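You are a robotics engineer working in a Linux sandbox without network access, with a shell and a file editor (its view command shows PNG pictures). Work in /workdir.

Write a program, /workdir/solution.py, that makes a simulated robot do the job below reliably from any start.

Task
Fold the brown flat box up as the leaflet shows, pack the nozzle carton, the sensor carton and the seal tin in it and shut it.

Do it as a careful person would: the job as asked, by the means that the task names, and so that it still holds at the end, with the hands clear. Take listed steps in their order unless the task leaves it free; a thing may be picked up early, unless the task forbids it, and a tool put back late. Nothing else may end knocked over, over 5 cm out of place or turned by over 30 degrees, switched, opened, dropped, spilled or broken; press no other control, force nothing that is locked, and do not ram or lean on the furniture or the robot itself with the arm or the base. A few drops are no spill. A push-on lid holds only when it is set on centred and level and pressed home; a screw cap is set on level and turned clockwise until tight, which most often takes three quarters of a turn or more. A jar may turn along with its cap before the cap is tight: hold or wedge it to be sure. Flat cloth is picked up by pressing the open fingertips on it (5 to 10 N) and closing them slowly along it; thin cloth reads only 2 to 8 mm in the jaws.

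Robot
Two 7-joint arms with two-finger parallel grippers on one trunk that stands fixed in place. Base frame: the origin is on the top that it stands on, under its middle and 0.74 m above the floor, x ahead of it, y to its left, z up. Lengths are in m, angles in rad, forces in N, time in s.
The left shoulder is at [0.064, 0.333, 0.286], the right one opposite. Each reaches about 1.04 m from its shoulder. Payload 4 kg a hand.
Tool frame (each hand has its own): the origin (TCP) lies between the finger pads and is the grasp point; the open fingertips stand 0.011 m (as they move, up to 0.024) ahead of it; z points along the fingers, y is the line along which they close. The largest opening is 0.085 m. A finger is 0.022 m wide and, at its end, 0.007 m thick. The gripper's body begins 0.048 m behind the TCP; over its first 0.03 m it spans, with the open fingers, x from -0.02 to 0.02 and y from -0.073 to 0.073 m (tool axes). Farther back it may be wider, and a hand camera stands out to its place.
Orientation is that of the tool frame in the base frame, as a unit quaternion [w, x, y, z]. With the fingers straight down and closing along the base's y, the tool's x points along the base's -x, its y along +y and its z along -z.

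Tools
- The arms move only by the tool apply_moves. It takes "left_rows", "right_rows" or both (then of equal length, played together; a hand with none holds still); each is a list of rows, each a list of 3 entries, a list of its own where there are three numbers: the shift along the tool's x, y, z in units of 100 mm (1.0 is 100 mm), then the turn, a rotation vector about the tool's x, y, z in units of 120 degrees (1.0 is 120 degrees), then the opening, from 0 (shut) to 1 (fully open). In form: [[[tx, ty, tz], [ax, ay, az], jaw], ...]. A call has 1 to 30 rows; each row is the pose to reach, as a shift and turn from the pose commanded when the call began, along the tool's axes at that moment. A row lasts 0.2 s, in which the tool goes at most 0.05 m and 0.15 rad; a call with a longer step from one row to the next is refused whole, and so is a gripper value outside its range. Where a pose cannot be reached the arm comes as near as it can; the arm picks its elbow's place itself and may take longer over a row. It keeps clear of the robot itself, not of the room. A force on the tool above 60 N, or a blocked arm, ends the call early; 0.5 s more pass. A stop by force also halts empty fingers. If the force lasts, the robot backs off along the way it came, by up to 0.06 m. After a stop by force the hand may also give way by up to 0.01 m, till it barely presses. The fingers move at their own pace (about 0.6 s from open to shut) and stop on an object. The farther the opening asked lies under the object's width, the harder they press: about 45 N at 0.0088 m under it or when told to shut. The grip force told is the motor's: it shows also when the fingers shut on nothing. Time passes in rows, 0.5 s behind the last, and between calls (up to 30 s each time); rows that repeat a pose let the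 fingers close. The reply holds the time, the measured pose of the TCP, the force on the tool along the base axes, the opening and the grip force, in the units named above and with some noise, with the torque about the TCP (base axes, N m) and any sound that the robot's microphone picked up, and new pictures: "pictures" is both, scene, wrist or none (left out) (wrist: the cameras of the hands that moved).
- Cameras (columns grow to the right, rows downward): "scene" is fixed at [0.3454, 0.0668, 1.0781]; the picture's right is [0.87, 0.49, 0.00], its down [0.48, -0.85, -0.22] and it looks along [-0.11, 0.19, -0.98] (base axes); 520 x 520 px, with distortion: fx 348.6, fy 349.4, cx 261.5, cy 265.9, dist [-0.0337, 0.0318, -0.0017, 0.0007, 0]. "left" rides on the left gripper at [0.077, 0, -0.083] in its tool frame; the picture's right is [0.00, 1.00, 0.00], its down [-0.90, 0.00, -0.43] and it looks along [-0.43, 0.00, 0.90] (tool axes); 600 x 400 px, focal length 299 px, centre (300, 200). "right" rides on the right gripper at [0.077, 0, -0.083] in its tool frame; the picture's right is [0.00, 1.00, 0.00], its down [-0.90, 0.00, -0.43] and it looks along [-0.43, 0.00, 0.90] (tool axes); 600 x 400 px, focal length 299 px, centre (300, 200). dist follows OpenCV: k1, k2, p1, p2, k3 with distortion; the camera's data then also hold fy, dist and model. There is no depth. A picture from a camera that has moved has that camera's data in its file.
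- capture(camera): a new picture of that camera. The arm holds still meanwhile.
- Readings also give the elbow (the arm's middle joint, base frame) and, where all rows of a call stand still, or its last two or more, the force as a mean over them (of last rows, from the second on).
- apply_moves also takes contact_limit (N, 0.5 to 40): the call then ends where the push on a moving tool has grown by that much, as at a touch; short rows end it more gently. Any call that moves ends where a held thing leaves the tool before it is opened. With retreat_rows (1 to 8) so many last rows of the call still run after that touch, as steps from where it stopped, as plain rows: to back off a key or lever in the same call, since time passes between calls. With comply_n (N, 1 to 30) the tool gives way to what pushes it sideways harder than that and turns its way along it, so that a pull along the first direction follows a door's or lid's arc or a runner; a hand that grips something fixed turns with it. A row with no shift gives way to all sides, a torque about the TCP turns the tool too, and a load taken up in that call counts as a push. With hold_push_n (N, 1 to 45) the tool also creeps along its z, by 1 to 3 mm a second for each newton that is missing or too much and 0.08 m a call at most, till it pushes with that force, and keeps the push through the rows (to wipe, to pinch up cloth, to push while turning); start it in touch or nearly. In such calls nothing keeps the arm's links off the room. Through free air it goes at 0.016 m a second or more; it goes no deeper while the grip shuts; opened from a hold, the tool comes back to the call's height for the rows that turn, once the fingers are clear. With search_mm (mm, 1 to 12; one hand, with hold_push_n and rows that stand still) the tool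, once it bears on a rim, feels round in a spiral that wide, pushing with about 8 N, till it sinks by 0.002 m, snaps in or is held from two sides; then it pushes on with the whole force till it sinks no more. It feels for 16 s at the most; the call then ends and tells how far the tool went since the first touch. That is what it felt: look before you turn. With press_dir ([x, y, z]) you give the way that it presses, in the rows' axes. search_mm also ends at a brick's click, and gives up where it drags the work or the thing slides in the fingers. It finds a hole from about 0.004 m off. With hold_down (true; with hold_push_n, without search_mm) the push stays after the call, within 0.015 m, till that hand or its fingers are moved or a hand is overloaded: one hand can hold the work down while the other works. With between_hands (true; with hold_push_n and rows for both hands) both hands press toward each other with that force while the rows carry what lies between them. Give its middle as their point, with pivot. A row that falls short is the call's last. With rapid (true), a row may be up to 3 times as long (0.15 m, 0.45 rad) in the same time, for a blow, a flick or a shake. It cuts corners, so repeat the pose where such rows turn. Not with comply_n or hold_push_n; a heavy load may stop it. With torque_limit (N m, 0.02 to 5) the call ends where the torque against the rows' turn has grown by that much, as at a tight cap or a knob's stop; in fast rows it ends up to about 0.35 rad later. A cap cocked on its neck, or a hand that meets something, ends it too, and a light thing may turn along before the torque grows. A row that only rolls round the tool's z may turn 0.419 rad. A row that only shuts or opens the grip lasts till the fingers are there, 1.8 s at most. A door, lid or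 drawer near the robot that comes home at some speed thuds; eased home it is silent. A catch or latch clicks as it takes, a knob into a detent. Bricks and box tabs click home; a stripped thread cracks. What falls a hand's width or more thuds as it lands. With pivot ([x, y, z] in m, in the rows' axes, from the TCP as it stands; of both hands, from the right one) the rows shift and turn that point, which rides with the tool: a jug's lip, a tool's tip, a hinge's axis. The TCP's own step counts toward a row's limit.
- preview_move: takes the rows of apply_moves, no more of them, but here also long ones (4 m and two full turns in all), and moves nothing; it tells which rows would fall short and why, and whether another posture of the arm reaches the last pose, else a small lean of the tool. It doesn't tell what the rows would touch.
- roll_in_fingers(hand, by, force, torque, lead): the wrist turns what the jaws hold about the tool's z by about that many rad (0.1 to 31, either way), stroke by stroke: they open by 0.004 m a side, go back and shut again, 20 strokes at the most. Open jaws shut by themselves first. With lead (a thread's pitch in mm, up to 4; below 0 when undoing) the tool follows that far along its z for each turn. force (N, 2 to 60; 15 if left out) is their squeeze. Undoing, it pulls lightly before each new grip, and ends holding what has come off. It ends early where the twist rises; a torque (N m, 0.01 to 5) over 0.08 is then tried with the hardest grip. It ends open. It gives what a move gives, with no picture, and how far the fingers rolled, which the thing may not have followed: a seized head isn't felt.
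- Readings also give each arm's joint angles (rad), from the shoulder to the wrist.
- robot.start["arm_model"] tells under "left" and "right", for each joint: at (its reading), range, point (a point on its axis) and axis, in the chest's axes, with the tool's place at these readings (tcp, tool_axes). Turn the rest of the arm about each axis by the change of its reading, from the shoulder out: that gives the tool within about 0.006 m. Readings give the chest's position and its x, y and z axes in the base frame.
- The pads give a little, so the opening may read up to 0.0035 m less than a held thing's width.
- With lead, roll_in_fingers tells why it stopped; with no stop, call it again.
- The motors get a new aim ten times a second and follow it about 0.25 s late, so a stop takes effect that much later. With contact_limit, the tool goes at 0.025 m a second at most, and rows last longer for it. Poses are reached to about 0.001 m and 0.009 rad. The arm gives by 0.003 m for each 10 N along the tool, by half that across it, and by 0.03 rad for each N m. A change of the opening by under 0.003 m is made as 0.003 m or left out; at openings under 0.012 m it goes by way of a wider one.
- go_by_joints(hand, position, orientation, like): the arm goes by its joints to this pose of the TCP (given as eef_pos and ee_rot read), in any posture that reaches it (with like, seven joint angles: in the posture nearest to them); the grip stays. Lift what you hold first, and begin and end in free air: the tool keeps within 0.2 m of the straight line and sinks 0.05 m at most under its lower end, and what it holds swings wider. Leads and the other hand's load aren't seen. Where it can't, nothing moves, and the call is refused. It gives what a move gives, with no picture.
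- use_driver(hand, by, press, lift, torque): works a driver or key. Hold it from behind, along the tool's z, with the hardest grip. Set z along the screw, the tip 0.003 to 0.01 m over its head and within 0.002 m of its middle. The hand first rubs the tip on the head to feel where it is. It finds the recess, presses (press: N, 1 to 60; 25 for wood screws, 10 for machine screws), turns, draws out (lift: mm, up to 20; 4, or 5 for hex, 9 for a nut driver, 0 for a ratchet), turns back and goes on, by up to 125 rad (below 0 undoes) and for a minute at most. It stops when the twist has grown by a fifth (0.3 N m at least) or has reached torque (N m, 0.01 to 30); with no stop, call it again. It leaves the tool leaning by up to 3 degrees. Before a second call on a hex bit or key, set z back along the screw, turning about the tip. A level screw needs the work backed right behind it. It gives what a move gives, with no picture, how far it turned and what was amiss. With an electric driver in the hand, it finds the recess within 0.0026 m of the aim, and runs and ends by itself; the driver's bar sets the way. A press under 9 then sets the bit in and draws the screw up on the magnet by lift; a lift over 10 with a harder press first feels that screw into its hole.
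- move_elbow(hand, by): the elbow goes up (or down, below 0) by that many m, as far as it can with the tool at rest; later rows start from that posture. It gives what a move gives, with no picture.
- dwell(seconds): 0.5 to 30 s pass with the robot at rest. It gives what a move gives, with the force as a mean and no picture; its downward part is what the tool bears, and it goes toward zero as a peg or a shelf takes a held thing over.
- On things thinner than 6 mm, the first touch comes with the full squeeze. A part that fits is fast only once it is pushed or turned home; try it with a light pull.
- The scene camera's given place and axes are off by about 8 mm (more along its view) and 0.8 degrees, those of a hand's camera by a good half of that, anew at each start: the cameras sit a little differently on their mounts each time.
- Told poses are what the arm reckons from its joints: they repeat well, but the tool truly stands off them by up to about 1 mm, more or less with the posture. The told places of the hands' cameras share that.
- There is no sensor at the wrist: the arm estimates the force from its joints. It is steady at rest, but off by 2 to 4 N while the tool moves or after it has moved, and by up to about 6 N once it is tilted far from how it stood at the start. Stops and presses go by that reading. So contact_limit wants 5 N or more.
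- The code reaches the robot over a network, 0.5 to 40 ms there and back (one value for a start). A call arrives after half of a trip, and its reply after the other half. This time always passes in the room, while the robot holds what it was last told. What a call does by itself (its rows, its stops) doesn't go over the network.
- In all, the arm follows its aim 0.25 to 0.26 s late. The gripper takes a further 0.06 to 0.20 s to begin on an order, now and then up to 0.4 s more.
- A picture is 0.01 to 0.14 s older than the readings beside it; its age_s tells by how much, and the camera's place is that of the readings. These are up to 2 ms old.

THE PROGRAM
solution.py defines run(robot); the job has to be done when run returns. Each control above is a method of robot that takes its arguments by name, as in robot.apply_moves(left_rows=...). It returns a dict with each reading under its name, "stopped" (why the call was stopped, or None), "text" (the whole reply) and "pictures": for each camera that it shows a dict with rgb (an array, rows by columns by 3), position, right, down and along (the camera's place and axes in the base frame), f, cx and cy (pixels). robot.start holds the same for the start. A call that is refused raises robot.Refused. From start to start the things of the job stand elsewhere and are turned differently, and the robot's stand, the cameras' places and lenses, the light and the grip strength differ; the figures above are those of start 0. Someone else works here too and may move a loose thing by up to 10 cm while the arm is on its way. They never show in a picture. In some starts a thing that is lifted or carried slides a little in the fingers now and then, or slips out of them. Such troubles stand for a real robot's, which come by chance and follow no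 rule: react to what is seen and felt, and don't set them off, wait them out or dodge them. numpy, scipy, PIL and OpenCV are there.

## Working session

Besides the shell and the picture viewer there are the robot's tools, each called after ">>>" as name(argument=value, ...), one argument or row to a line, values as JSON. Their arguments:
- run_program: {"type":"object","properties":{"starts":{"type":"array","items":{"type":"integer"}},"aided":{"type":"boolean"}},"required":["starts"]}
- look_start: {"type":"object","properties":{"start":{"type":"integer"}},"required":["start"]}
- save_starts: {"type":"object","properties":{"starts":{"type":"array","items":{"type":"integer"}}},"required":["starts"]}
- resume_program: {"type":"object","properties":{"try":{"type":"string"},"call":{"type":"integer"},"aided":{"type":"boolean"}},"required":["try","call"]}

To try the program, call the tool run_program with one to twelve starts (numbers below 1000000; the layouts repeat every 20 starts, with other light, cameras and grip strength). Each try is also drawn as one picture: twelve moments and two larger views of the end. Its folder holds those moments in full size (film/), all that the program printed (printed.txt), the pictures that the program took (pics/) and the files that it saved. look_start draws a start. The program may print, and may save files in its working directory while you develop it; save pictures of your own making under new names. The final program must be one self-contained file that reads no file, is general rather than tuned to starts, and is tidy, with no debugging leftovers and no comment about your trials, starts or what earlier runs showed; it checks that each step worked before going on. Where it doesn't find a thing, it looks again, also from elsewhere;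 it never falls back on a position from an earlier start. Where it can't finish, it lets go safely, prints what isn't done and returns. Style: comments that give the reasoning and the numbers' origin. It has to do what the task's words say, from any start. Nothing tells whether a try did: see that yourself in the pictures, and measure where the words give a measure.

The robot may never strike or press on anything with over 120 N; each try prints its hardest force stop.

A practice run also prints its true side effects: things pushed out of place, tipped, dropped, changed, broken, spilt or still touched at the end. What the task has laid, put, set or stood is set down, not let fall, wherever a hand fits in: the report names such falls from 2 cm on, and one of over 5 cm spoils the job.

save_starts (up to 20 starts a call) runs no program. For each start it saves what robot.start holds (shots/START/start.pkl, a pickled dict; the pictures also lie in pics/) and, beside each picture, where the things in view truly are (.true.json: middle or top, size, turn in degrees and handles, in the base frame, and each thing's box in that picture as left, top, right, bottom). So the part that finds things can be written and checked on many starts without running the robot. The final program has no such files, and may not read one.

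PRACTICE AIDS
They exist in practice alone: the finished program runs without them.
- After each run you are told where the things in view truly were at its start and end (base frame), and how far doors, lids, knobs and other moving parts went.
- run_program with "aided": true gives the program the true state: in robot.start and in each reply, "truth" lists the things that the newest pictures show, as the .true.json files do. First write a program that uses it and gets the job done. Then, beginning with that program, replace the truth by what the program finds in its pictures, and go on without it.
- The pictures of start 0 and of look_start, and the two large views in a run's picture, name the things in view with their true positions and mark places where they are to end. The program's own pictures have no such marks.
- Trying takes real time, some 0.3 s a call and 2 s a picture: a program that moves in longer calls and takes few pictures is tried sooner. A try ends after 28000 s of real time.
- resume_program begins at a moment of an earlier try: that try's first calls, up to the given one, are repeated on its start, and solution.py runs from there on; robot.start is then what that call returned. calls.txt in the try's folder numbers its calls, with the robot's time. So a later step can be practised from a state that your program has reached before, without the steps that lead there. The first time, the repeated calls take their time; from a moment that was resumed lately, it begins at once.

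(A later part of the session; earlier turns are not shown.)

```bash
cd /workdir; sed -n 1,340p src/c_plan.py
```

```text
# ---------------------------------------------------------------------------------------------
# Strokes: what a hand does to the card, in the box's frame. Each comes in many variants (spot,
# roll, lean), since the arm bases, the mast and the leaflet leave room for only some of them.
#
# A crease yields at about 0.1 N m and springs back to about 0.6 of the farthest fold, less
# 4 degrees; it takes a few seconds to settle. So a panel that is to stand is bent to 160.
# ---------------------------------------------------------------------------------------------

Stroke = namedtuple("Stroke", "ways R cost")  # ways: (TCP, opening, step a row)

BITE = 0.010  # the finger is first sent this far past a cut edge; the arm gives, and pushes with 10 to 20 N
BESIDE = 0.008  # it comes down this far from the edge
PRESS = 0.009  # a pressing hand is sent this far under the card's face, for about 20 N
AT_EDGE = 4  # so many ways of a lift lead up to the push on the edge
WALL = 0.0492  # the walls' height, from crease to crease
RIM = WALL + CARD
HOLD_GAP = 0.06  # two fingertips this far apart keep the blank from turning
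REACH = 0.2022  # from the back wall's crease to the flap's, with the lid straight


def fingertip_path(crease, outward, track, R):
    """TCP ways that lead the shut fingers' lower leading corner along (out from the crease, height, step)."""
    to_tcp = -tip(0) * R[:, 2] + R[:, 0] * np.sign(R[:, 0] @ outward) * PAD + Z * FINGER * abs(R[2, 1])
    ways = []
    for out, height, step in track:
        ways.append((crease * [1, 1, 0] + outward * out + Z * height + to_tcp if step > 0 else ways[-1][0], 0.0, step))
    return ways


def edge_track(length, bite):
    """Down beside a cut edge, and against it. Pressed on the bench, the finger's corner gets under the card's."""
    return [(length + BESIDE, 0.07, 0.045), (length + BESIDE, 0.008, 0.016), (length + BESIDE, -0.0035, 0.005),
            (length - bite, -0.0035, 0.004)]


def lift_track(length):
    """Flat card offers only its cut edge, and friction there carries it up. It falls back to about 25 degrees.

    The finger may slip over the edge from 20 degrees on, so a short lift first makes room to get under it."""
    def arc(angles):
        bites = np.interp(angles, [20, 45], [BITE, 0.007])
        return [((length - bite) * np.cos(a), (length - bite / 2) * np.sin(a) - 0.002, 0.0055) for a, bite in zip(rad(angles), bites)]

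    under = [(length + 0.007, 0.012, 0.008), (length + 0.007, -0.001, 0.008)] + [(length - BITE, -0.001, 0.005)] * 2
    return (edge_track(length, BITE) + arc([8, 16, 26]) + [(0, 0, REST)] + under + arc([8, 16, 24, 32, 40, 48, 56])
            + [(0.8 * length, 0.5 * length, 0.008), (length + 0.006, 0.25 * length, 0.008)])


def face_track(radius, angles):
    """Where the outer face of a panel lies, that far from its crease, at these folds."""
    return [(radius * np.cos(a) + CARD / 2 * np.sin(a), radius * np.sin(a) + CARD / 2 * (1 - np.cos(a)), 0.007)
            for a in rad(angles)]


def pushes(crease, outward, spots, track, cameras=(1, -1), leans=(0, 10, -10, 20, -20)):
    """The narrow side of the fingers leads: it is flat right down to the bench, which their back is not."""
    along = np.abs(np.cross(outward, Z))
    strokes = []
    for spot, camera, lean in product(spots, cameras, leans):
        R = downward(outward * camera, 0, lean)
        strokes.append(Stroke(fingertip_path(crease + along * spot, outward, track, R), R, 0.0003 * abs(lean) + 0.03 * abs(spot)))
    return strokes


def flap_strokes(name, length, spots, until, flat):
    """Takes a panel's edge well up the finger, bends it to until, and follows it back so that it doesn't flick."""
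    over = list(np.linspace(90, until, 8))
    track = (lift_track(length) if flat else [(length + 0.006, 0.07, 0.045)]) + [(length + 0.006, 0.003, 0.012)]
    track += [(length * np.cos(a) + CARD / 2, length * (np.sin(a) - 0.27), 0.007) for a in rad([20, 35, 50, 65, 78])]
    track += face_track(0.73 * length, over) + [(0, 0, INSIST)] + face_track(0.73 * length, over[-2::-2] + [80])
    track += [(track[-1][0] + 0.01, 0.07, 0.015)]
    if name in SIDES:
        # A crease sticks anywhere within 7 degrees of its rest. A side that leans in would drive
        # its ears' tips into the base, so the finger goes over it and leaves it leaning out a little.
        inside = -2 * PAD - 0.012
        track += [(inside, 0.065, 0.02), (inside, 0.036, 0.015), (inside + 0.014, 0.036, 0.004), (inside, 0.036, 0.008),
                  (inside, 0.07, 0.02)]
    track += [(track[0][0], 0.07, 0.03)]
    return pushes(PANELS[name].crease, PANELS[name].outward, spots, track)


def front_strokes(side):
    """A push on the far edge would buckle the creases beyond the front wall, so they are lifted by a side edge."""
    strokes = pushes(-Y * 0.170, side * X, [0], edge_track(0.0816, 0.008))
    for ways, _, _ in strokes:
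        start, at_edge = ways[0][0], ways[-1][0]
        ways += [(at_edge + 0.092 * np.array([0, 1 - np.cos(a), np.sin(a)]), 0.0, 0.0075)
                 for a in rad([4, 12, 21, 30, 39, 49, 58, 49, 39, 30])]
        ways += [(ways[-1][0] + side * X * 0.02, 0.0, 0.008), (start, 0.0, 0.03)]
    return strokes


def on_face(angles, name, radius):
    """The y and z of a point on a panel's outer face, that far from its crease."""
    R, t = panel_frames(angles)[name]
    return (R @ (PANELS[name].crease + PANELS[name].outward * radius - Z * CARD / 2) + t)[1:]


def jaw_strokes(spots, track, leans=(0, 10, -10, 20, -20)):
    """The fingers close along the box's y; the track gives (middle of the jaws, height of their ends, opening, step)."""
    strokes = []
    for spot, camera, lean in product(spots, (X, -X), leans):
        R = downward(camera, lean)
        ways = [(np.array([spot, y, z + PAD * abs(R[2, 0])]) - tip(gap) * R[:, 2], gap, step) for y, z, gap, step in track]
        strokes.append(Stroke(ways, R, 0.0003 * abs(lean) + 0.03 * abs(spot)))
    return strokes


def wall_point(state, radius):
    return on_face(dict(zip(("front", "top", "inner"), state)), "inner", radius)


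def roll_strokes(front, top, inner):
    """The fingers stand the front wall up and lay the inner wall over the ears; then they pinch it home.

    All creases yield at about the same torque. The front wall's has the longest lever and folds
    first, as long as the fingers rise faster than the far edge; then the wall top's, till it lies
    on the ears; then the inner wall's. A lone finger curls when its back is pushed, so they stay shut till then."""
    top, inner = max(top, 7), max(inner, 6)
    states = [(f, top, inner) for f in np.linspace(front - 12, 90, 9)]
    states += [(90, bend - max(inner, 12), max(inner, 12)) for bend in (30, 50, 66, 82) if bend > top + inner]
    track = []
    for state in states:
        y, z = wall_point(state, np.interp(sum(state), [120, 180], [0.033, 0.039]))
        if sum(state) < 90:
            y, z = wall_point(state, WALL) - [0, 0.016]
        track.append((y - FINGER, z, 0.0, 0.006))
    (y, z, _, _), (pad, level, _, _) = track[0], track[-1]
    track = [(y - 0.005, 0.115, 0.0, 0.045), (y - 0.005, z, 0.0, 0.02)] + track[1:]
    track += [(pad - gap / 2, level, gap, 0.004) for gap in np.arange(0.014, 0.057, 0.007)]
    # Straight down, till the inner wall's edge lies on the pad. The outer finger closes in on the front wall.
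    for pad, outer, z in ((-0.043, -0.098, 0.048), (-0.043, -0.090, 0.036), (-0.043, -0.086, 0.022), (-0.044, -0.084, 0.0065)):
        track.append(((pad + outer) / 2, z, pad - outer, 0.005))
    return jaw_strokes((0, -0.04, 0.04), track + PINCH_HOME)


# The inner wall's tabs scrape over the base, so the pinch is right beside them.
PINCH_HOME = [(-0.084 + gap / 2, 0.0065, gap, 0.003) for gap in (0.034, 0.028, 0.022, 0.017, 0.012)]
PINCH_HOME += [(-0.0782, 0.0065, 0.03, 0.003), (-0.0782, 0.11, 0.03, 0.02)]


def ear_stroke(name, R, start):
    """The outer finger walks the ear in; the inner one takes it over and crimps it against the side wall.

    A push high on the ear would tip the side wall in and jam the ear's tip on the card beneath. So
    the first part goes to the flat pad, low down, and not to a finger's back, which bulges higher up."""
    side, outward = SIGN[name[-1]] * X, PANELS[name].outward
    crease = side * 0.0865 + outward * 0.078
    across = R[:, 1] * np.sign(R[:, 1] @ side)
    # The corners of a pad, at the finger's end and level with the wall's upper edge.
    pad = np.array([x * R[:, 0] - up * R[:, 2] for x, up in product((-PAD, PAD), (0, 0.03))])

    def touching(fold, radius, back):
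        """Where a pad's end is when its finger, whose back lies that way, touches the ear's outer face."""
        a = rad(fold)
        ear, face = outward * np.cos(a) - side * np.sin(a), side * np.cos(a) + outward * np.sin(a)
        return crease + radius * ear + (CARD / 2 - (np.vstack([pad, pad + back * FINGER]) @ face).min()) * face

    def way(middle, gap, height):
        lowest = PAD * abs(R[2, 0]) + (gap / 2 + FINGER) * abs(R[2, 1])
        return middle * [1, 1, 0] + Z * max(height, 0.008 + lowest) - tip(gap) * R[:, 2], gap, 0.009

    def by_outer(fold, radius, gap):
        return way(touching(fold, radius, across) - across * gap / 2, gap, 0)

    def by_inner(fold, slack, gap=None):
        inner = touching(fold, 0.039, -across)
        gap = gap or max(0.014, (CARD / 2 + slack - (inner - crease) @ side - (pad @ side).min()) / (across @ side))
        return way(inner + across * gap / 2, gap, 0.022)

    ways = [by_outer(fold, 0.042, np.interp(fold, [50, 105], [0.05, 0.032])) for fold in np.linspace(start, 110, 13)]
    # The fingers start up to 0.6 s late, so a pose is repeated where the next move needs them in place.
    ways += [by_outer(110, 0.022, 0.014)] * 4 + [by_inner(85, 0, 0.014)] + [by_inner(85, 0.009)] * 4
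    # The outer finger passes the wall's end, and then backs the wall.
    ways += [by_inner(fold, np.interp(fold, [100, 140], [0.009, 0])) for fold in np.linspace(98, 163, 6)]
    ways += [(*ways[-1][:2], REST)] + [by_inner(fold, 0) for fold in np.linspace(150, 88, 6)] + [by_inner(78, 0.005)]
    (first, gap, _), (last, wide, _) = ways[0], ways[-1]
    return [(first + Z * 0.07, gap, 0.04), (first, gap, 0.014), *ways[1:], (last + Z * 0.06, wide, 0.015), (first + Z * 0.07, gap, 0.03)]


def ear_strokes(name, start):
    """Fingers that lean over the ear meet it at its top, and are avoided."""
    faces = unit(np.array([[1, 0.7], [0.2, 1]]) @ [SIGN[name[-1]] * X, PANELS[name].outward])
    strokes = []
    for camera, lean_x, lean_y in product((Y, -Y), (0, 12, -12, 22, -22), (0, 5, -5, 11, -11, 18, -18)):
        R = downward(camera, lean_x, lean_y)
        over = (faces @ R[:, 2]).max()
        if over < 0.22:
            strokes.append(Stroke(ear_stroke(name, R, start), R, 0.0002 * (abs(lean_x) + abs(lean_y)) + 0.06 * max(over + 0.03, 0)))
    return strokes


def back_strokes():
    """Pushed while it lies flat, the lid would fold instead of the back wall. Drawn up by the flap, it stays straight."""
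    def arc(angles, gap, step):
        return [(0.0815 + (REACH + 0.002) * np.cos(a), 0.018 + (REACH + 0.002) * np.sin(a), gap, step) for a in rad(angles)]

    track = [(0.0835 + REACH, 0.08, 0.06, 0.045)] + arc([0], 0.06, 0.015) + arc([0, 0, *range(5, 66, 10)], 0.0, 0.011)
    track += arc([65], 0.0, INSIST) + arc([55, 43, 31], 0.0, 0.014) + arc([31], 0.04, 0.014)
    return jaw_strokes((0, -0.03, 0.03), track + [(track[-1][0], 0.17, 0.04, 0.02)], (0, 12, -12, 22, -22, 30, -30))


def lid_track(angles, step):
    """On the lid's outer face, drawing back from its edge as it comes down, to leave room for the other hand."""
    return [(*on_face({"back": 90, "lid": a}, "lid", np.interp(a, [12, 55], [0.125, 0.08])), step) for a in angles]


# The far edge rests 0.024 up the finger while the back wall rises. At 50 degrees the lid no longer
# shoves the box; at 68 the flap swings free over the wall top; at 83 it is well inside.
SWEEP = [(0.30, 0.14, 0.045), (0.30, 0.036, 0.03)]
SWEEP += [(0.0815 + REACH * np.cos(a), REACH * np.sin(a) - 0.024, 0.011) for a in rad(range(20, 91, 10))]
LID_STAGES = [SWEEP + lid_track([12, 22, 32, 41, 50], 0.008), lid_track([60, 68], 0.005), lid_track([75, 83], 0.003),
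              lid_track([87, 91], 0.003), [(0.0, 0.12, 0.012)]]
TUCK_LEAN = 22  # the other hand leans out this far, clear of the flap's edge
ON_WALL = (-0.077, RIM + 0.006 * np.tan(rad(TUCK_LEAN)))  # its fingers' end rests on the wall's outer edge


def tuck_track():
    """The side of the fingers folds the flap in by its edge, which stays 0.009 up them."""
    edges = [on_face({"back": 90, "lid": 67, "flap": f}, "flap", 0.0406) for f in (50, 60, 70, 80, 90, 98, 103)]
    return [(y + 0.009 * np.tan(rad(TUCK_LEAN)), max(z - 0.009, 0.0595), 0.004) for y, z in edges]


def wall_holds():
    """Shut fingers pressed on the wall top from outside."""
    y, z = ON_WALL
    track = [(-y, z + 0.06, 0.045), (-y, z + 0.005, 0.015), (-y, z - PRESS, 0.004)]
    strokes = []
    for spot, lean in product((0, -0.035, 0.035), (0, 12, -12, 22, -22)):
        R = downward(-Y, TUCK_LEAN, lean)
        strokes.append(Stroke(fingertip_path(X * spot, -Y, track, R), R, 0.0002 * abs(lean) + 0.05 * abs(spot)))
    return strokes


def holds(x_range, y_range, obstacles, rows=4):
    """Both fingertips pressed on the card within these bounds, clear of the card that stands or will rise."""
    tree, balls = cKDTree(obstacles), tool_balls(HOLD_GAP)
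    strokes = []
    for roll, lean in product(rad(np.arange(0, 360, 45)), (0, 12, -12, 24, -24)):
        R = downward(heading(roll), lean)
        spread = np.abs(R[:2, 1]) * (HOLD_GAP + FINGER) / 2
        for x, y in product(np.linspace(x_range[0] + spread[0], x_range[1] - spread[0], 4),
                            np.linspace(y_range[0] + spread[1], y_range[1] - spread[1], rows)):
            p = np.array([x, y, CARD + PAD * abs(R[2, 0])]) - tip(HOLD_GAP) * R[:, 2]
            column = np.vstack([p + Z * up + balls[:, :3] @ R.T for up in (0, 0.02, 0.04)])
            if (tree.query(column)[0] - np.tile(balls[:, 3], 3)).min() > 0.005:
                ways = [(p + Z * 0.06, HOLD_GAP, 0.045), (p + Z * 0.005, HOLD_GAP, 0.015), (p - Z * PRESS, HOLD_GAP, 0.004)]
                strokes.append(Stroke(ways, R, 0.0002 * abs(lean)))
    return strokes


def swept(angles, name, folds):
    """The card that stands, and the room that one panel passes through."""
    return raised(np.vstack([card_points({**angles, name: fold}) for fold in folds]))


# ---------------------------------------------------------------------------------------------
# Choosing among the variants. A margin is the least room left, in m.
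# ---------------------------------------------------------------------------------------------

ROOMY = 0.02  # more room than this counts for nothing


class Room:
    """What stands on the bench besides the box."""

    def __init__(self):
        self.leaflet = (2, 0, 0)  # middle of its front edge, and the way in which it leans back; far off till seen
        self.bench = None  # x from, x to, y from, y to
        self.items = {}  # name: place
        self.failed = Counter()  # by item, hand and lean: how often the arm fell short

    def on_bench(self, points):
        """How far the points lie inside the bench's edges."""
        x0, x1, y0, y1 = self.bench
        return np.minimum(points[..., :2] - [x0, y0], [x1, y1] - points[..., :2]).min(axis=-1)

    @staticmethod
    def robot_distance(points):
        """To the arm bases with the upper arms above, and to the mast, which leans back by 1 in 4; all are 0.1 across."""
        x, y, z = np.moveaxis(points, -1, 0)
        return np.minimum(np.hypot(x - 0.06, np.abs(y) - 0.33), np.hypot(x + 0.25 * z, y)) - 0.05

    def leaflet_distance(self, points):
        """It is 0.42 wide, 0.193 deep and 0.265 tall, and its face slopes back by 0.52 in 1."""
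        depth, across, z = np.moveaxis(unplaced(self.leaflet, points), -1, 0)
        return np.maximum.reduce([np.abs(across) - 0.21, (0.52 * z - depth) / 1.127, z - 0.265, depth - 0.193])

    def item_distance(self, points, name):
        local = np.abs(unplaced(self.items[name], points)) - [*np.array(ITEMS[name]) / 2, ITEM_HEIGHT]
        return local.max(axis=-1)

    def hand_distance(self, points, items=()):
        # The robot's own guard keeps 0.008 more. The pegboard stands beyond the limits in x, before or behind.
        x = points[..., 0]
        return np.minimum.reduce([self.robot_distance(points) - 0.008, self.leaflet_distance(points), 0.56 - x, x + 0.27]
                                 + [self.item_distance(points, name) for name in items])

    def card_margin(self, points, place, items=()):
        """Flat card slips under the rims of the arm bases and the mast; standing card does not."""
        points = placed(place, points)
        margins = [self.robot_distance(raised(points)).min(initial=1), self.leaflet_distance(points).min(),
                   self.on_bench(placed(place, PANELS["base"].outline)).min() + OVERHANG]
        return min(margins + [self.item_distance(points, name).min() for name in items])


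OVERHANG = 0.03  # the base may stand out over the bench's edge by a sixth of its width


class Variants:
    """The variants of a stroke, with the room that each takes up on its way, and down and up from travel height."""

    def __init__(self, strokes):
        self.strokes = strokes
        self.cost = np.array([s.cost for s in strokes])
        self.camera = np.array([s.R[:, 0] for s in strokes])
        self.spot = np.array([s.ways[len(s.ways) // 2][0] for s in strokes])
        telling = self._telling(strokes[0].ways)
        balls, tcps = [], []
        for ways, R, _ in strokes:
            poses = [ways[i][:2] for i in telling]
            ends = [ways[0]] + [ways[-1]] * (len(ways) > 3)
            poses += [(np.array([p[0], p[1], z]), gap) for p, gap, _ in ends for z in (0.16, 0.24, HIGH)]
            balls.append(np.vstack([hand_balls(p, R, gap) for p, gap in poses]))
            tcps.append([p for p, _ in poses])
        self.balls, self.tcps = np.array(balls), np.array(tcps)
        self.wrists = self.tcps - WRIST * np.array([s.R[:, 2] for s in strokes])[:, None]

    @staticmethod
    def _telling(ways):
        chosen = [0]
        for i, (p, _, _) in enumerate(ways):
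            if min(np.linalg.norm(p - ways[j][0]) for j in chosen) > 0.025:
                chosen.append(i)
        lowest = int(np.argmin([p[2] for p, _, _ in ways]))
        return sorted({*chosen, lowest})

    def margins(self, hand, place, room, items=(), card=None):
```

```bash
cd /workdir; sed -n 341,668p src/c_plan.py
```

```text
        reach = reach_margin(hand, placed(place, self.wrists), (self.camera @ rot(Z * place[2]).T)[:, None])
        # The robot's own guard keeps the TCP 0.075 off a line in the mast's front.
        x, y, z = np.moveaxis(placed(place, self.tcps), -1, 0)
        margin = np.minimum(np.minimum(reach, np.hypot(x - 0.046 + 0.25 * z, y) - 0.075).min(axis=1), ROOMY)
        able = margin > 0
        balls = self.balls[able]
        points = placed(place, balls[..., :3])
        clear = room.hand_distance(points, items)
        if card is not None:
            clear = np.minimum(clear, card.query(points)[0] + 0.005)  # the fingers are flatter than their balls
        margin[able] = np.minimum(margin[able], (clear - balls[..., 3]).min(axis=1, initial=1))
        return margin


def reach_margin(hand, wrist, camera):
    """The elbow folds till the wrist is 0.245 from the shoulder; the last joint ends with the camera toward it.

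    The arm would meet the mast 100 degrees in from straight ahead; the first joint ends 160 degrees out."""
    arm = wrist - SHOULDER[hand]
    facing = (unit(arm[..., :2]) * unit(camera[..., :2])).sum(axis=-1)
    inward = -arm[..., 1] * np.sign(SHOULDER[hand][1])
    off_mast = np.maximum(arm[..., 0] + 0.19 * inward + 0.01, -0.09 - inward)
    return np.minimum.reduce([(np.hypot(arm[..., 0], arm[..., 1]) - 0.24) / 2, (0.72 - np.linalg.norm(arm, axis=-1)) / 2,
                              (facing + 0.9) / 10, off_mast / 3])


def to_segment(points, start, ends):
    """Distances from j groups of points to the k segments from start to ends: the least in each group."""
    way = ends - start
    offset = points - start
    along = np.clip(offset @ way.T / (way ** 2).sum(-1), 0, 1)
    return np.linalg.norm(offset[:, :, None] - along[..., None] * way, axis=-1).min(axis=1)


Plan = namedtuple("Plan", "score hand stroke hold fold choice", defaults=[None] * 5)
NO_PLAN = Plan(-1)


def best_of(plans):
    return max(plans, key=lambda plan: plan.score, default=NO_PLAN)


def plan_alone(variants, places, room, items=(), hands=HANDS):
    """The best hand and variant for a stroke that has to fit at all these places."""
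    best = NO_PLAN
    for hand in hands:
        margin = np.min([variants.margins(hand, place, room, items) for place in places], axis=0)
        score = np.where(margin > 0.002, margin - variants.cost, -1)
        if score.max() > best.score:
            best = Plan(score.max(), hand, variants.strokes[score.argmax()])
    return best


class Fold:
    """A stroke of one hand while the other holds the box down. A lift gives the outward side of the edge it pushes."""

    def __init__(self, strokes, holding, card, edge=None, lever_limit=0.04):
        self.work, self.hold, self.card, self.edge = Variants(strokes), Variants(holding), card, edge
        still = self.hold.balls[:, :len(tool_balls(0)) * 2]
        self.apart = np.array([self._apart(balls, still) for balls in self.work.balls])
        self.cost = self.work.cost[:, None] + self.hold.cost
        self.pressed = np.array([[p + R @ [0, side * gap / 2, tip(gap)] for side in (1, -1)]
                                 for (*_, (p, gap, _)), R, _ in holding])
        if edge is not None:
            self.feet = np.array([s.ways[AT_EDGE - 2][0] + tip(0) * s.R[:, 2] for s in strokes])
            # A push that passes the holding fingers far off would turn the blank under them.
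            lever = np.abs((self.feet[:, None] - self.pressed.mean(axis=1)) @ np.cross(edge, Z))
            self.cost = self.cost + 0.05 * lever + np.maximum(lever - lever_limit, 0)

    @staticmethod
    def _apart(moving, still):
        moving = moving[moving[:, 3] > 0.015]
        still = still[:, still[0, :, 3] > 0.015]
        square = (still[..., :3] ** 2).sum(-1)[..., None] + (moving[:, :3] ** 2).sum(-1) - 2 * still[..., :3] @ moving[:, :3].T
        return (np.sqrt(np.maximum(square, 0)) - still[..., 3:] - moving[:, 3]).min(axis=(1, 2))

    def plan(self, place, room, items=()):
        best = NO_PLAN
        if room.card_margin(self.card, place, items) < 0.002:
            return best
        for hand in HANDS:
            other = OTHER[hand]
            work = self.work.margins(hand, place, room, items)
            if self.edge is not None:
                # The fingertip presses on the bench. Just off the bench it would catch on that edge, not the card's.
                inside = room.on_bench(placed(place, self.feet))
                work[(inside < -0.004) & (inside > -0.036)] = -1
            j = np.flatnonzero(work > 0)
            if not len(j):
                continue
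            hold = self.hold.margins(other, place, room, items)
            k = np.flatnonzero((hold > 0) & (room.on_bench(placed(place, self.pressed)).min(axis=1) > 0.004))
            if not len(k):
                continue
            # The forearms run from the wrists toward their bases, and may neither cross nor pass the other wrist.
            moving = placed(place, self.work.wrists[j])[..., :2]
            still = placed(place, self.hold.wrists[k, 0])[:, :2]
            forearms = np.minimum(to_segment(moving, SHOULDER[other][:2], still),
                                  to_segment(still[:, None], SHOULDER[hand][:2], moving[:, 0]).T) - 0.115
            uncrossed = (np.sign(SHOULDER[hand][1]) * (moving[:, :1, 1] - still[:, 1]) + 0.05) / 5
            # The robot's own guard keeps the flange 0.125 from the other upper arm.
            flanges = placed(place, (self.work.wrists[j, -1:] + self.work.tcps[j, -1:]) / 2)
            upper_arm = to_segment(flanges, SHOULDER[other], high_elbow(other, placed(place, self.hold.wrists[k, 0]))) - 0.13
            margin = np.minimum.reduce([self.apart[np.ix_(j, k)], forearms, uncrossed, upper_arm, np.minimum(work[j, None], hold[k])])
            score = np.where(margin > 0, margin - self.cost[np.ix_(j, k)], -1)
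            a, b = np.unravel_index(np.argmax(score), score.shape)
            if score[a, b] > best.score:
                best = Plan(score[a, b], hand, self.work.strokes[j[a]], self.hold.strokes[k[b]], self, (j[a], k[b]))
        return best

    def distrust(self, plan):
        """A stroke that has failed is next tried in another variant, if there is one."""
        self.cost[plan.choice[0]] += 0.006
        self.cost[:, plan.choice[1]] += 0.006


BASE = (-0.072, 0.072), (-0.066, 0.066)  # where fingertips are well on the base
LID = (-0.068, 0.068), (0.145, 0.27)
SIDES = ("side+", "side-")
UPRIGHTS = ("upright+", "upright-")
EARS = ("front ear+", "front ear-", "back ear+", "back ear-")
FRONT_EDGES = ("front+", "front-")
WINGS = ("wing+", "wing-")
WALLS_UP = dict.fromkeys(SIDES, 86)
EARS_IN = {**WALLS_UP, **dict.fromkeys(EARS, 85)}
TRAY = {**EARS_IN, **dict.fromkeys(SIDES + ("front", "top", "inner"), 90)}
READY = {**TRAY, **dict.fromkeys(WINGS, 93), "flap": 60}


def ears_at(folds):
    return raised(np.vstack([card_points({**WALLS_UP, **dict.fromkeys(EARS, fold)}) for fold in folds]))


@lru_cache(None)
def fold_for(name, flat=True):
    """The fold that brings this panel up, whichever of its fellows stand already."""
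    outward = PANELS[name].outward if name in PANELS else None
    edge = outward if flat else None
    if name in SIDES:
        strokes = flap_strokes(name, WALL, (0, -0.03, 0.03, -0.06, 0.06), 162, flat)
        holding = holds(*BASE, swept(WALLS_UP, name, range(15, 165, 15)))
        return Fold(strokes, holding, swept({}, name, range(15, 165, 15)), edge)
    if name in EARS:
        card = np.vstack([swept(EARS_IN, name, range(0, 180, 15)), ears_at(range(-45, 110, 25))])
        holding = holds(BASE[0], sorted(outward[1] * np.array([0.06, -0.18])), card, 6)
        # Folding the side wall over has bent the ear outward, to about -43 degrees.
        return Fold(ear_strokes(name, -55 if flat else 3), holding, swept(WALLS_UP, name, (-30, 0, 30, 60)))
    if name in FRONT_EDGES:
        card = swept(EARS_IN, "front", range(15, 75, 10))
        return Fold(front_strokes(SIGN[name[-1]]), holds(*BASE, np.vstack([card, ears_at([103])]), 5), card, SIGN[name[-1]] * X, 0.125)
    if name == "back":
        return Fold(back_strokes(), wall_holds(), swept(READY, "back", range(0, 70, 8)))
    if name == "lid":
        strokes = pushes(np.zeros(3), Y, (0, -0.035, 0.035), sum(LID_STAGES, []), [1], (0, 12, -12, 22, -22, 30, -30))
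        return Fold(strokes, wall_holds(), swept(READY, "back", range(20, 95, 8)))
    if name == "flap":
        # The flap must stay springy: its push on the front wall is all that keeps the lid shut.
        strokes = flap_strokes(name, 0.0406, (0, -0.025, 0.025, -0.05, 0.05), 118, flat)
    else:
        strokes = flap_strokes(name, 0.0413, (0.014, -0.012, 0.04), 164, flat)
    holding = holds(*LID, swept(READY, name, range(15, 180, 15)))
    return Fold(strokes, holding, swept(TRAY, name, range(15, 105, 15)), edge)


@lru_cache(None)
def roll_for(front, top, inner):
    card = np.vstack([swept(EARS_IN, "front", range(30, 105, 15)), swept({**EARS_IN, "front": 90}, "top", range(30, 180, 30))])
    return Fold(roll_strokes(front, top, inner), holds(BASE[0], (0, 0.115), np.vstack([card, ears_at([103])]), 5), card)


@lru_cache(None)
def seats():
    """Shut fingers pressed on the wall top, to click its tabs into the base."""
    track = [(-0.0775, RIM + 0.06, 0.0, 0.045), (-0.0775, RIM + 0.006, 0.0, 0.015), (-0.0775, RIM - 0.005, 0.0, 0.003)]
    return Variants(jaw_strokes((0, -0.03, 0.03), track))


@lru_cache(None)
def drags():
    """The flat blank has nothing to grip. It follows fingertips pressed on it with about 9 N, by 0.6 of their way."""
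    strokes = holds((-0.05, 0.05), (-0.045, 0.045), Z[None] * 9, 3)
    return Variants([Stroke(ways[:2] + [(ways[2][0] + Z * (PRESS - 0.004), HOLD_GAP, 0.004)], R, cost) for ways, R, cost in strokes])


@lru_cache(None)
def pinches(name):
    """Grips on a standing side wall, which set it upright, and by which the box is slid."""
    strokes = []
    for spot, side, lean in product((0, -0.04, 0.04), (1, -1), (0, 15, -15, 30, -30)):
        R = downward(Y * side, lean)
        p = np.array([SIGN[name[-1]] * 0.0865, spot, 0.026 + PAD * abs(R[2, 0])]) - tip(0) * R[:, 2]
        strokes.append(Stroke([(p + Z * 0.06, 0.04, 0.045), (p, 0.04, 0.012)], R, 0.0002 * abs(lean) + 0.05 * abs(spot)))
    return Variants(strokes)


def between(a, b, fraction):
    return np.array(a) + fraction * np.array([b[0] - a[0], b[1] - a[1], wrap(b[2] - a[2])])


def standing(angles):
    return [side for side in SIDES if angles[side] > 60]


class Slides:
    """The places to which the box can be slid from start, on a lattice, and the shortest ways there."""
    SCALE = np.array([1, 1, 0.2])  # a turn moves the blank's far parts by about 0.2 m a radian

    def __init__(self, angles, start, room):
        self.square = np.round(start[2] / np.pi) * np.pi
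        points, sides = card_points(angles), standing(angles)
        yaws = self.square + rad(np.arange(-56, 57, 7)) if sides else [start[2]]
        lattice = product(np.arange(0.02, 0.31, 0.015), np.arange(-0.3, 0.31, 0.025), yaws)
        places = np.array([start, *lattice])
        # The blank's middle of mass stays well on the bench.
        margin = np.array([min(room.card_margin(points, place), room.on_bench(placed(place, points.mean(axis=0))) - 0.035)
                           for place in places])
        # The box may begin in a tight spot; it may then stay as tight while it leaves.
        near = np.linalg.norm((places - start) * self.SCALE, axis=1) < 0.06
        able = margin > np.where(near, min(margin[0] - 0.001, 0.005), 0.005)
        self.places, self.margin = places[able], margin[able]
        self.in_way = [{name for name in room.items if room.item_distance(placed(place, points), name).min() < 0.006}
                       for place in self.places]
        self.in_way[0] = set()
        options = list(product(HANDS, [pinches(side) for side in sides] or [drags()]))
        self.strokes = [(hand, stroke) for hand, variants in options for stroke in variants.strokes]
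        self.cost = np.concatenate([variants.cost for _, variants in options])
        self.grips = np.array([np.concatenate([variants.margins(hand, place, room) for hand, variants in options])
                               for place in self.places])
        i, j = cKDTree(self.places * self.SCALE).query_pairs(0.04, output_type="ndarray").T
        held = ((self.grips[i] > 0.002) & (self.grips[j] > 0.002)).any(axis=1)
        i, j = i[held], j[held]
        toll = 1 + 100 * np.maximum(0.015 - self.margin, 0) + 3 * np.array([len(names) for names in self.in_way])
        length = np.linalg.norm((self.places[i] - self.places[j]) * self.SCALE, axis=1) * (toll[i] + toll[j]) / 2
        graph = coo_matrix((length + 1e-6, (i, j)), shape=(len(toll),) * 2)
        self.length, self.previous = dijkstra(graph, directed=False, indices=0, return_predecessors=True)

    def way(self, end):
        way = [end]
        while way[0]:
            way.insert(0, self.previous[way[0]])
        return way

    def plan(self, way, longest):
        """The grip that takes the box farthest along the way, and the places that it passes."""
        margins = np.minimum.accumulate(self.grips[way])
        gone = np.linalg.norm((self.places[way] - self.places[0]) * self.SCALE, axis=1)
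        count = np.sum((margins.max(axis=1) > 0.002) & (np.maximum.accumulate(gone) < longest))
        score = np.where(margins[count - 1] > 0.002, margins[count - 1] - self.cost, -1)
        return Plan(score.max(), *self.strokes[score.argmax()]), self.places[way[:count]]


# Where the items go, in the box's frame: a finger's room apart, clear of the wings, which come down
# along the side walls, and of the flap, which swings in behind the front wall.
SLOTS = {"nozzle carton": (-0.031, -0.009), "sensor carton": (-0.014, 0.047), "seal tin": (0.043, -0.010)}
GRIP_LEANS = (0, 8, -8, 17, -17, 30, -30, 43, -43, 55, -55)  # the steep ones reach in under the own shoulder


@lru_cache(None)
def grips(name, slack, floor):
    """The jaws round an item's width, open by slack more, with their ends just over the floor that it lies on."""
    width = ITEMS[name][1]
    strokes = []
    for roll, lean in product(range(0, 360, 30 if name == "seal tin" else 180), GRIP_LEANS):
        R = downward(heading(rad(roll)), lean)
        p = Z * (floor + 0.004 + PAD * abs(R[2, 0])) - tip(width) * R[:, 2]
        ways = [(p + Z * 0.08, width + slack, 0.045), (p + Z * 0.03, width + slack, 0.02), (p, width + slack, 0.008)]
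        strokes.append(Stroke(ways, R, 0.0002 * abs(lean)))
    return Variants(strokes)


Carry = namedtuple("Carry", "score hand take put target choice", defaults=[None] * 5)


def plan_carry(name, target, room, box, angles, contents=(), hands=HANDS):
    """The hand and the grips to take an item and to set it down at target; the lean has to be the same in both."""
    tops = [placed(place, item_corners(other, 0.01)) for other, place in contents if other != name]
    card = cKDTree(placed(box, np.vstack([raised(card_points(angles)), Z * 9] + tops)))
    others = [other for other in room.items if other != name]
    ends = [(grips(name, slack, floor_at(box, angles, place)), place) for slack, place in ((0.02, room.items[name]), (0.008, target))]
    best = Carry(-1)
    for hand in hands:
        scores = []
        for variants, place in ends:
            margin = variants.margins(hand, place, room, others, card)
            scores.append(np.where(margin > 0, margin - variants.cost, -1).reshape(-1, len(GRIP_LEANS)))
        worse = np.minimum(*(score.max(axis=0) for score in scores)) - [0.005 * room.failed[name, hand, lean] for lean in GRIP_LEANS]
        lean = worse.argmax()
        if worse[lean] > best.score:
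            take, put = (variants.strokes[score[:, lean].argmax() * len(GRIP_LEANS) + lean] for (variants, _), score in zip(ends, scores))
            best = Carry(worse[lean], hand, take, put, np.array(target), (name, hand, GRIP_LEANS[lean]))
    return best


def floor_at(box, angles, place):
    x, y, _ = unplaced(box, [place[0], place[1], 0])
    return CARD if abs(x) < 0.0865 and -0.0815 < y < (0.28 if angles.get("back", 0) < 10 else 0.0815) else 0.0


LENS = np.array([0.077, 0, -0.083])
LENS_AXES = np.array([[0, 1, 0], [-0.9, 0, -0.43], [-0.43, 0, 0.9]])  # right, down and along, in the tool's axes


def plan_view(hand, points, room, rolls=(0, 40, -40, 80, -80), apart_from=None):
    """A score and a pose at travel height from which the hand's camera shows the most of these points, the most squarely."""
    middle = (points.min(axis=0) + points.max(axis=0)) / 2
    points = points[::len(points) // 60 + 1]
    out = middle - SHOULDER[hand]
    bearing = np.clip(np.arctan2(out[1], out[0]), -0.6, 0.6)
    p = (grid((-0.16, 0.17), (-0.16, 0.17), 0.04, HIGH) + middle * [1, 1, 0]).reshape(-1, 3)
    best = -np.inf, None, None
    for roll, lean in product(rolls, (0, 15, -12)):
        R = downward(heading(bearing + rad(roll)), lean)
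        eye, wrist = p + R @ LENS, p - WRIST * R[:, 2]
        rays = points - eye[:, None]
        right, down, along = np.moveaxis(rays @ R @ LENS_AXES.T, -1, 0)
        shown = (np.abs(right) < 0.95 * along) & (down > -0.63 * along) & (down < 0.13 * along)
        shown &= room.robot_distance(points - rays * np.linspace(0.1, 0.8, 5)[:, None, None, None]).min(axis=0) > 0
        score = shown.mean(axis=1) - 0.6 * np.linalg.norm((eye - middle)[:, :2], axis=1) - 0.0004 * abs(roll)
        if apart_from is not None:
            score += 1.5 * np.minimum(np.linalg.norm(eye - apart_from, axis=1), 0.15)
        balls = tool_balls(OPEN)
        clear = (room.hand_distance(p[:, None] + balls[:, :3] @ R.T) - balls[:, 3]).min(axis=1)
        reach = reach_margin(hand, wrist, R[:, 0])
        off_other = np.linalg.norm((wrist - SHOULDER[OTHER[hand]])[:, :2], axis=1) > 0.22
        score[(clear < 0.015) | (reach < -0.01) | ~off_other | (np.linalg.norm(wrist - SHOULDER[hand], axis=1) > 0.7)] = -np.inf
        if score.max() > best[0]:
            best = score.max(), p[score.argmax()], R
    return best
```

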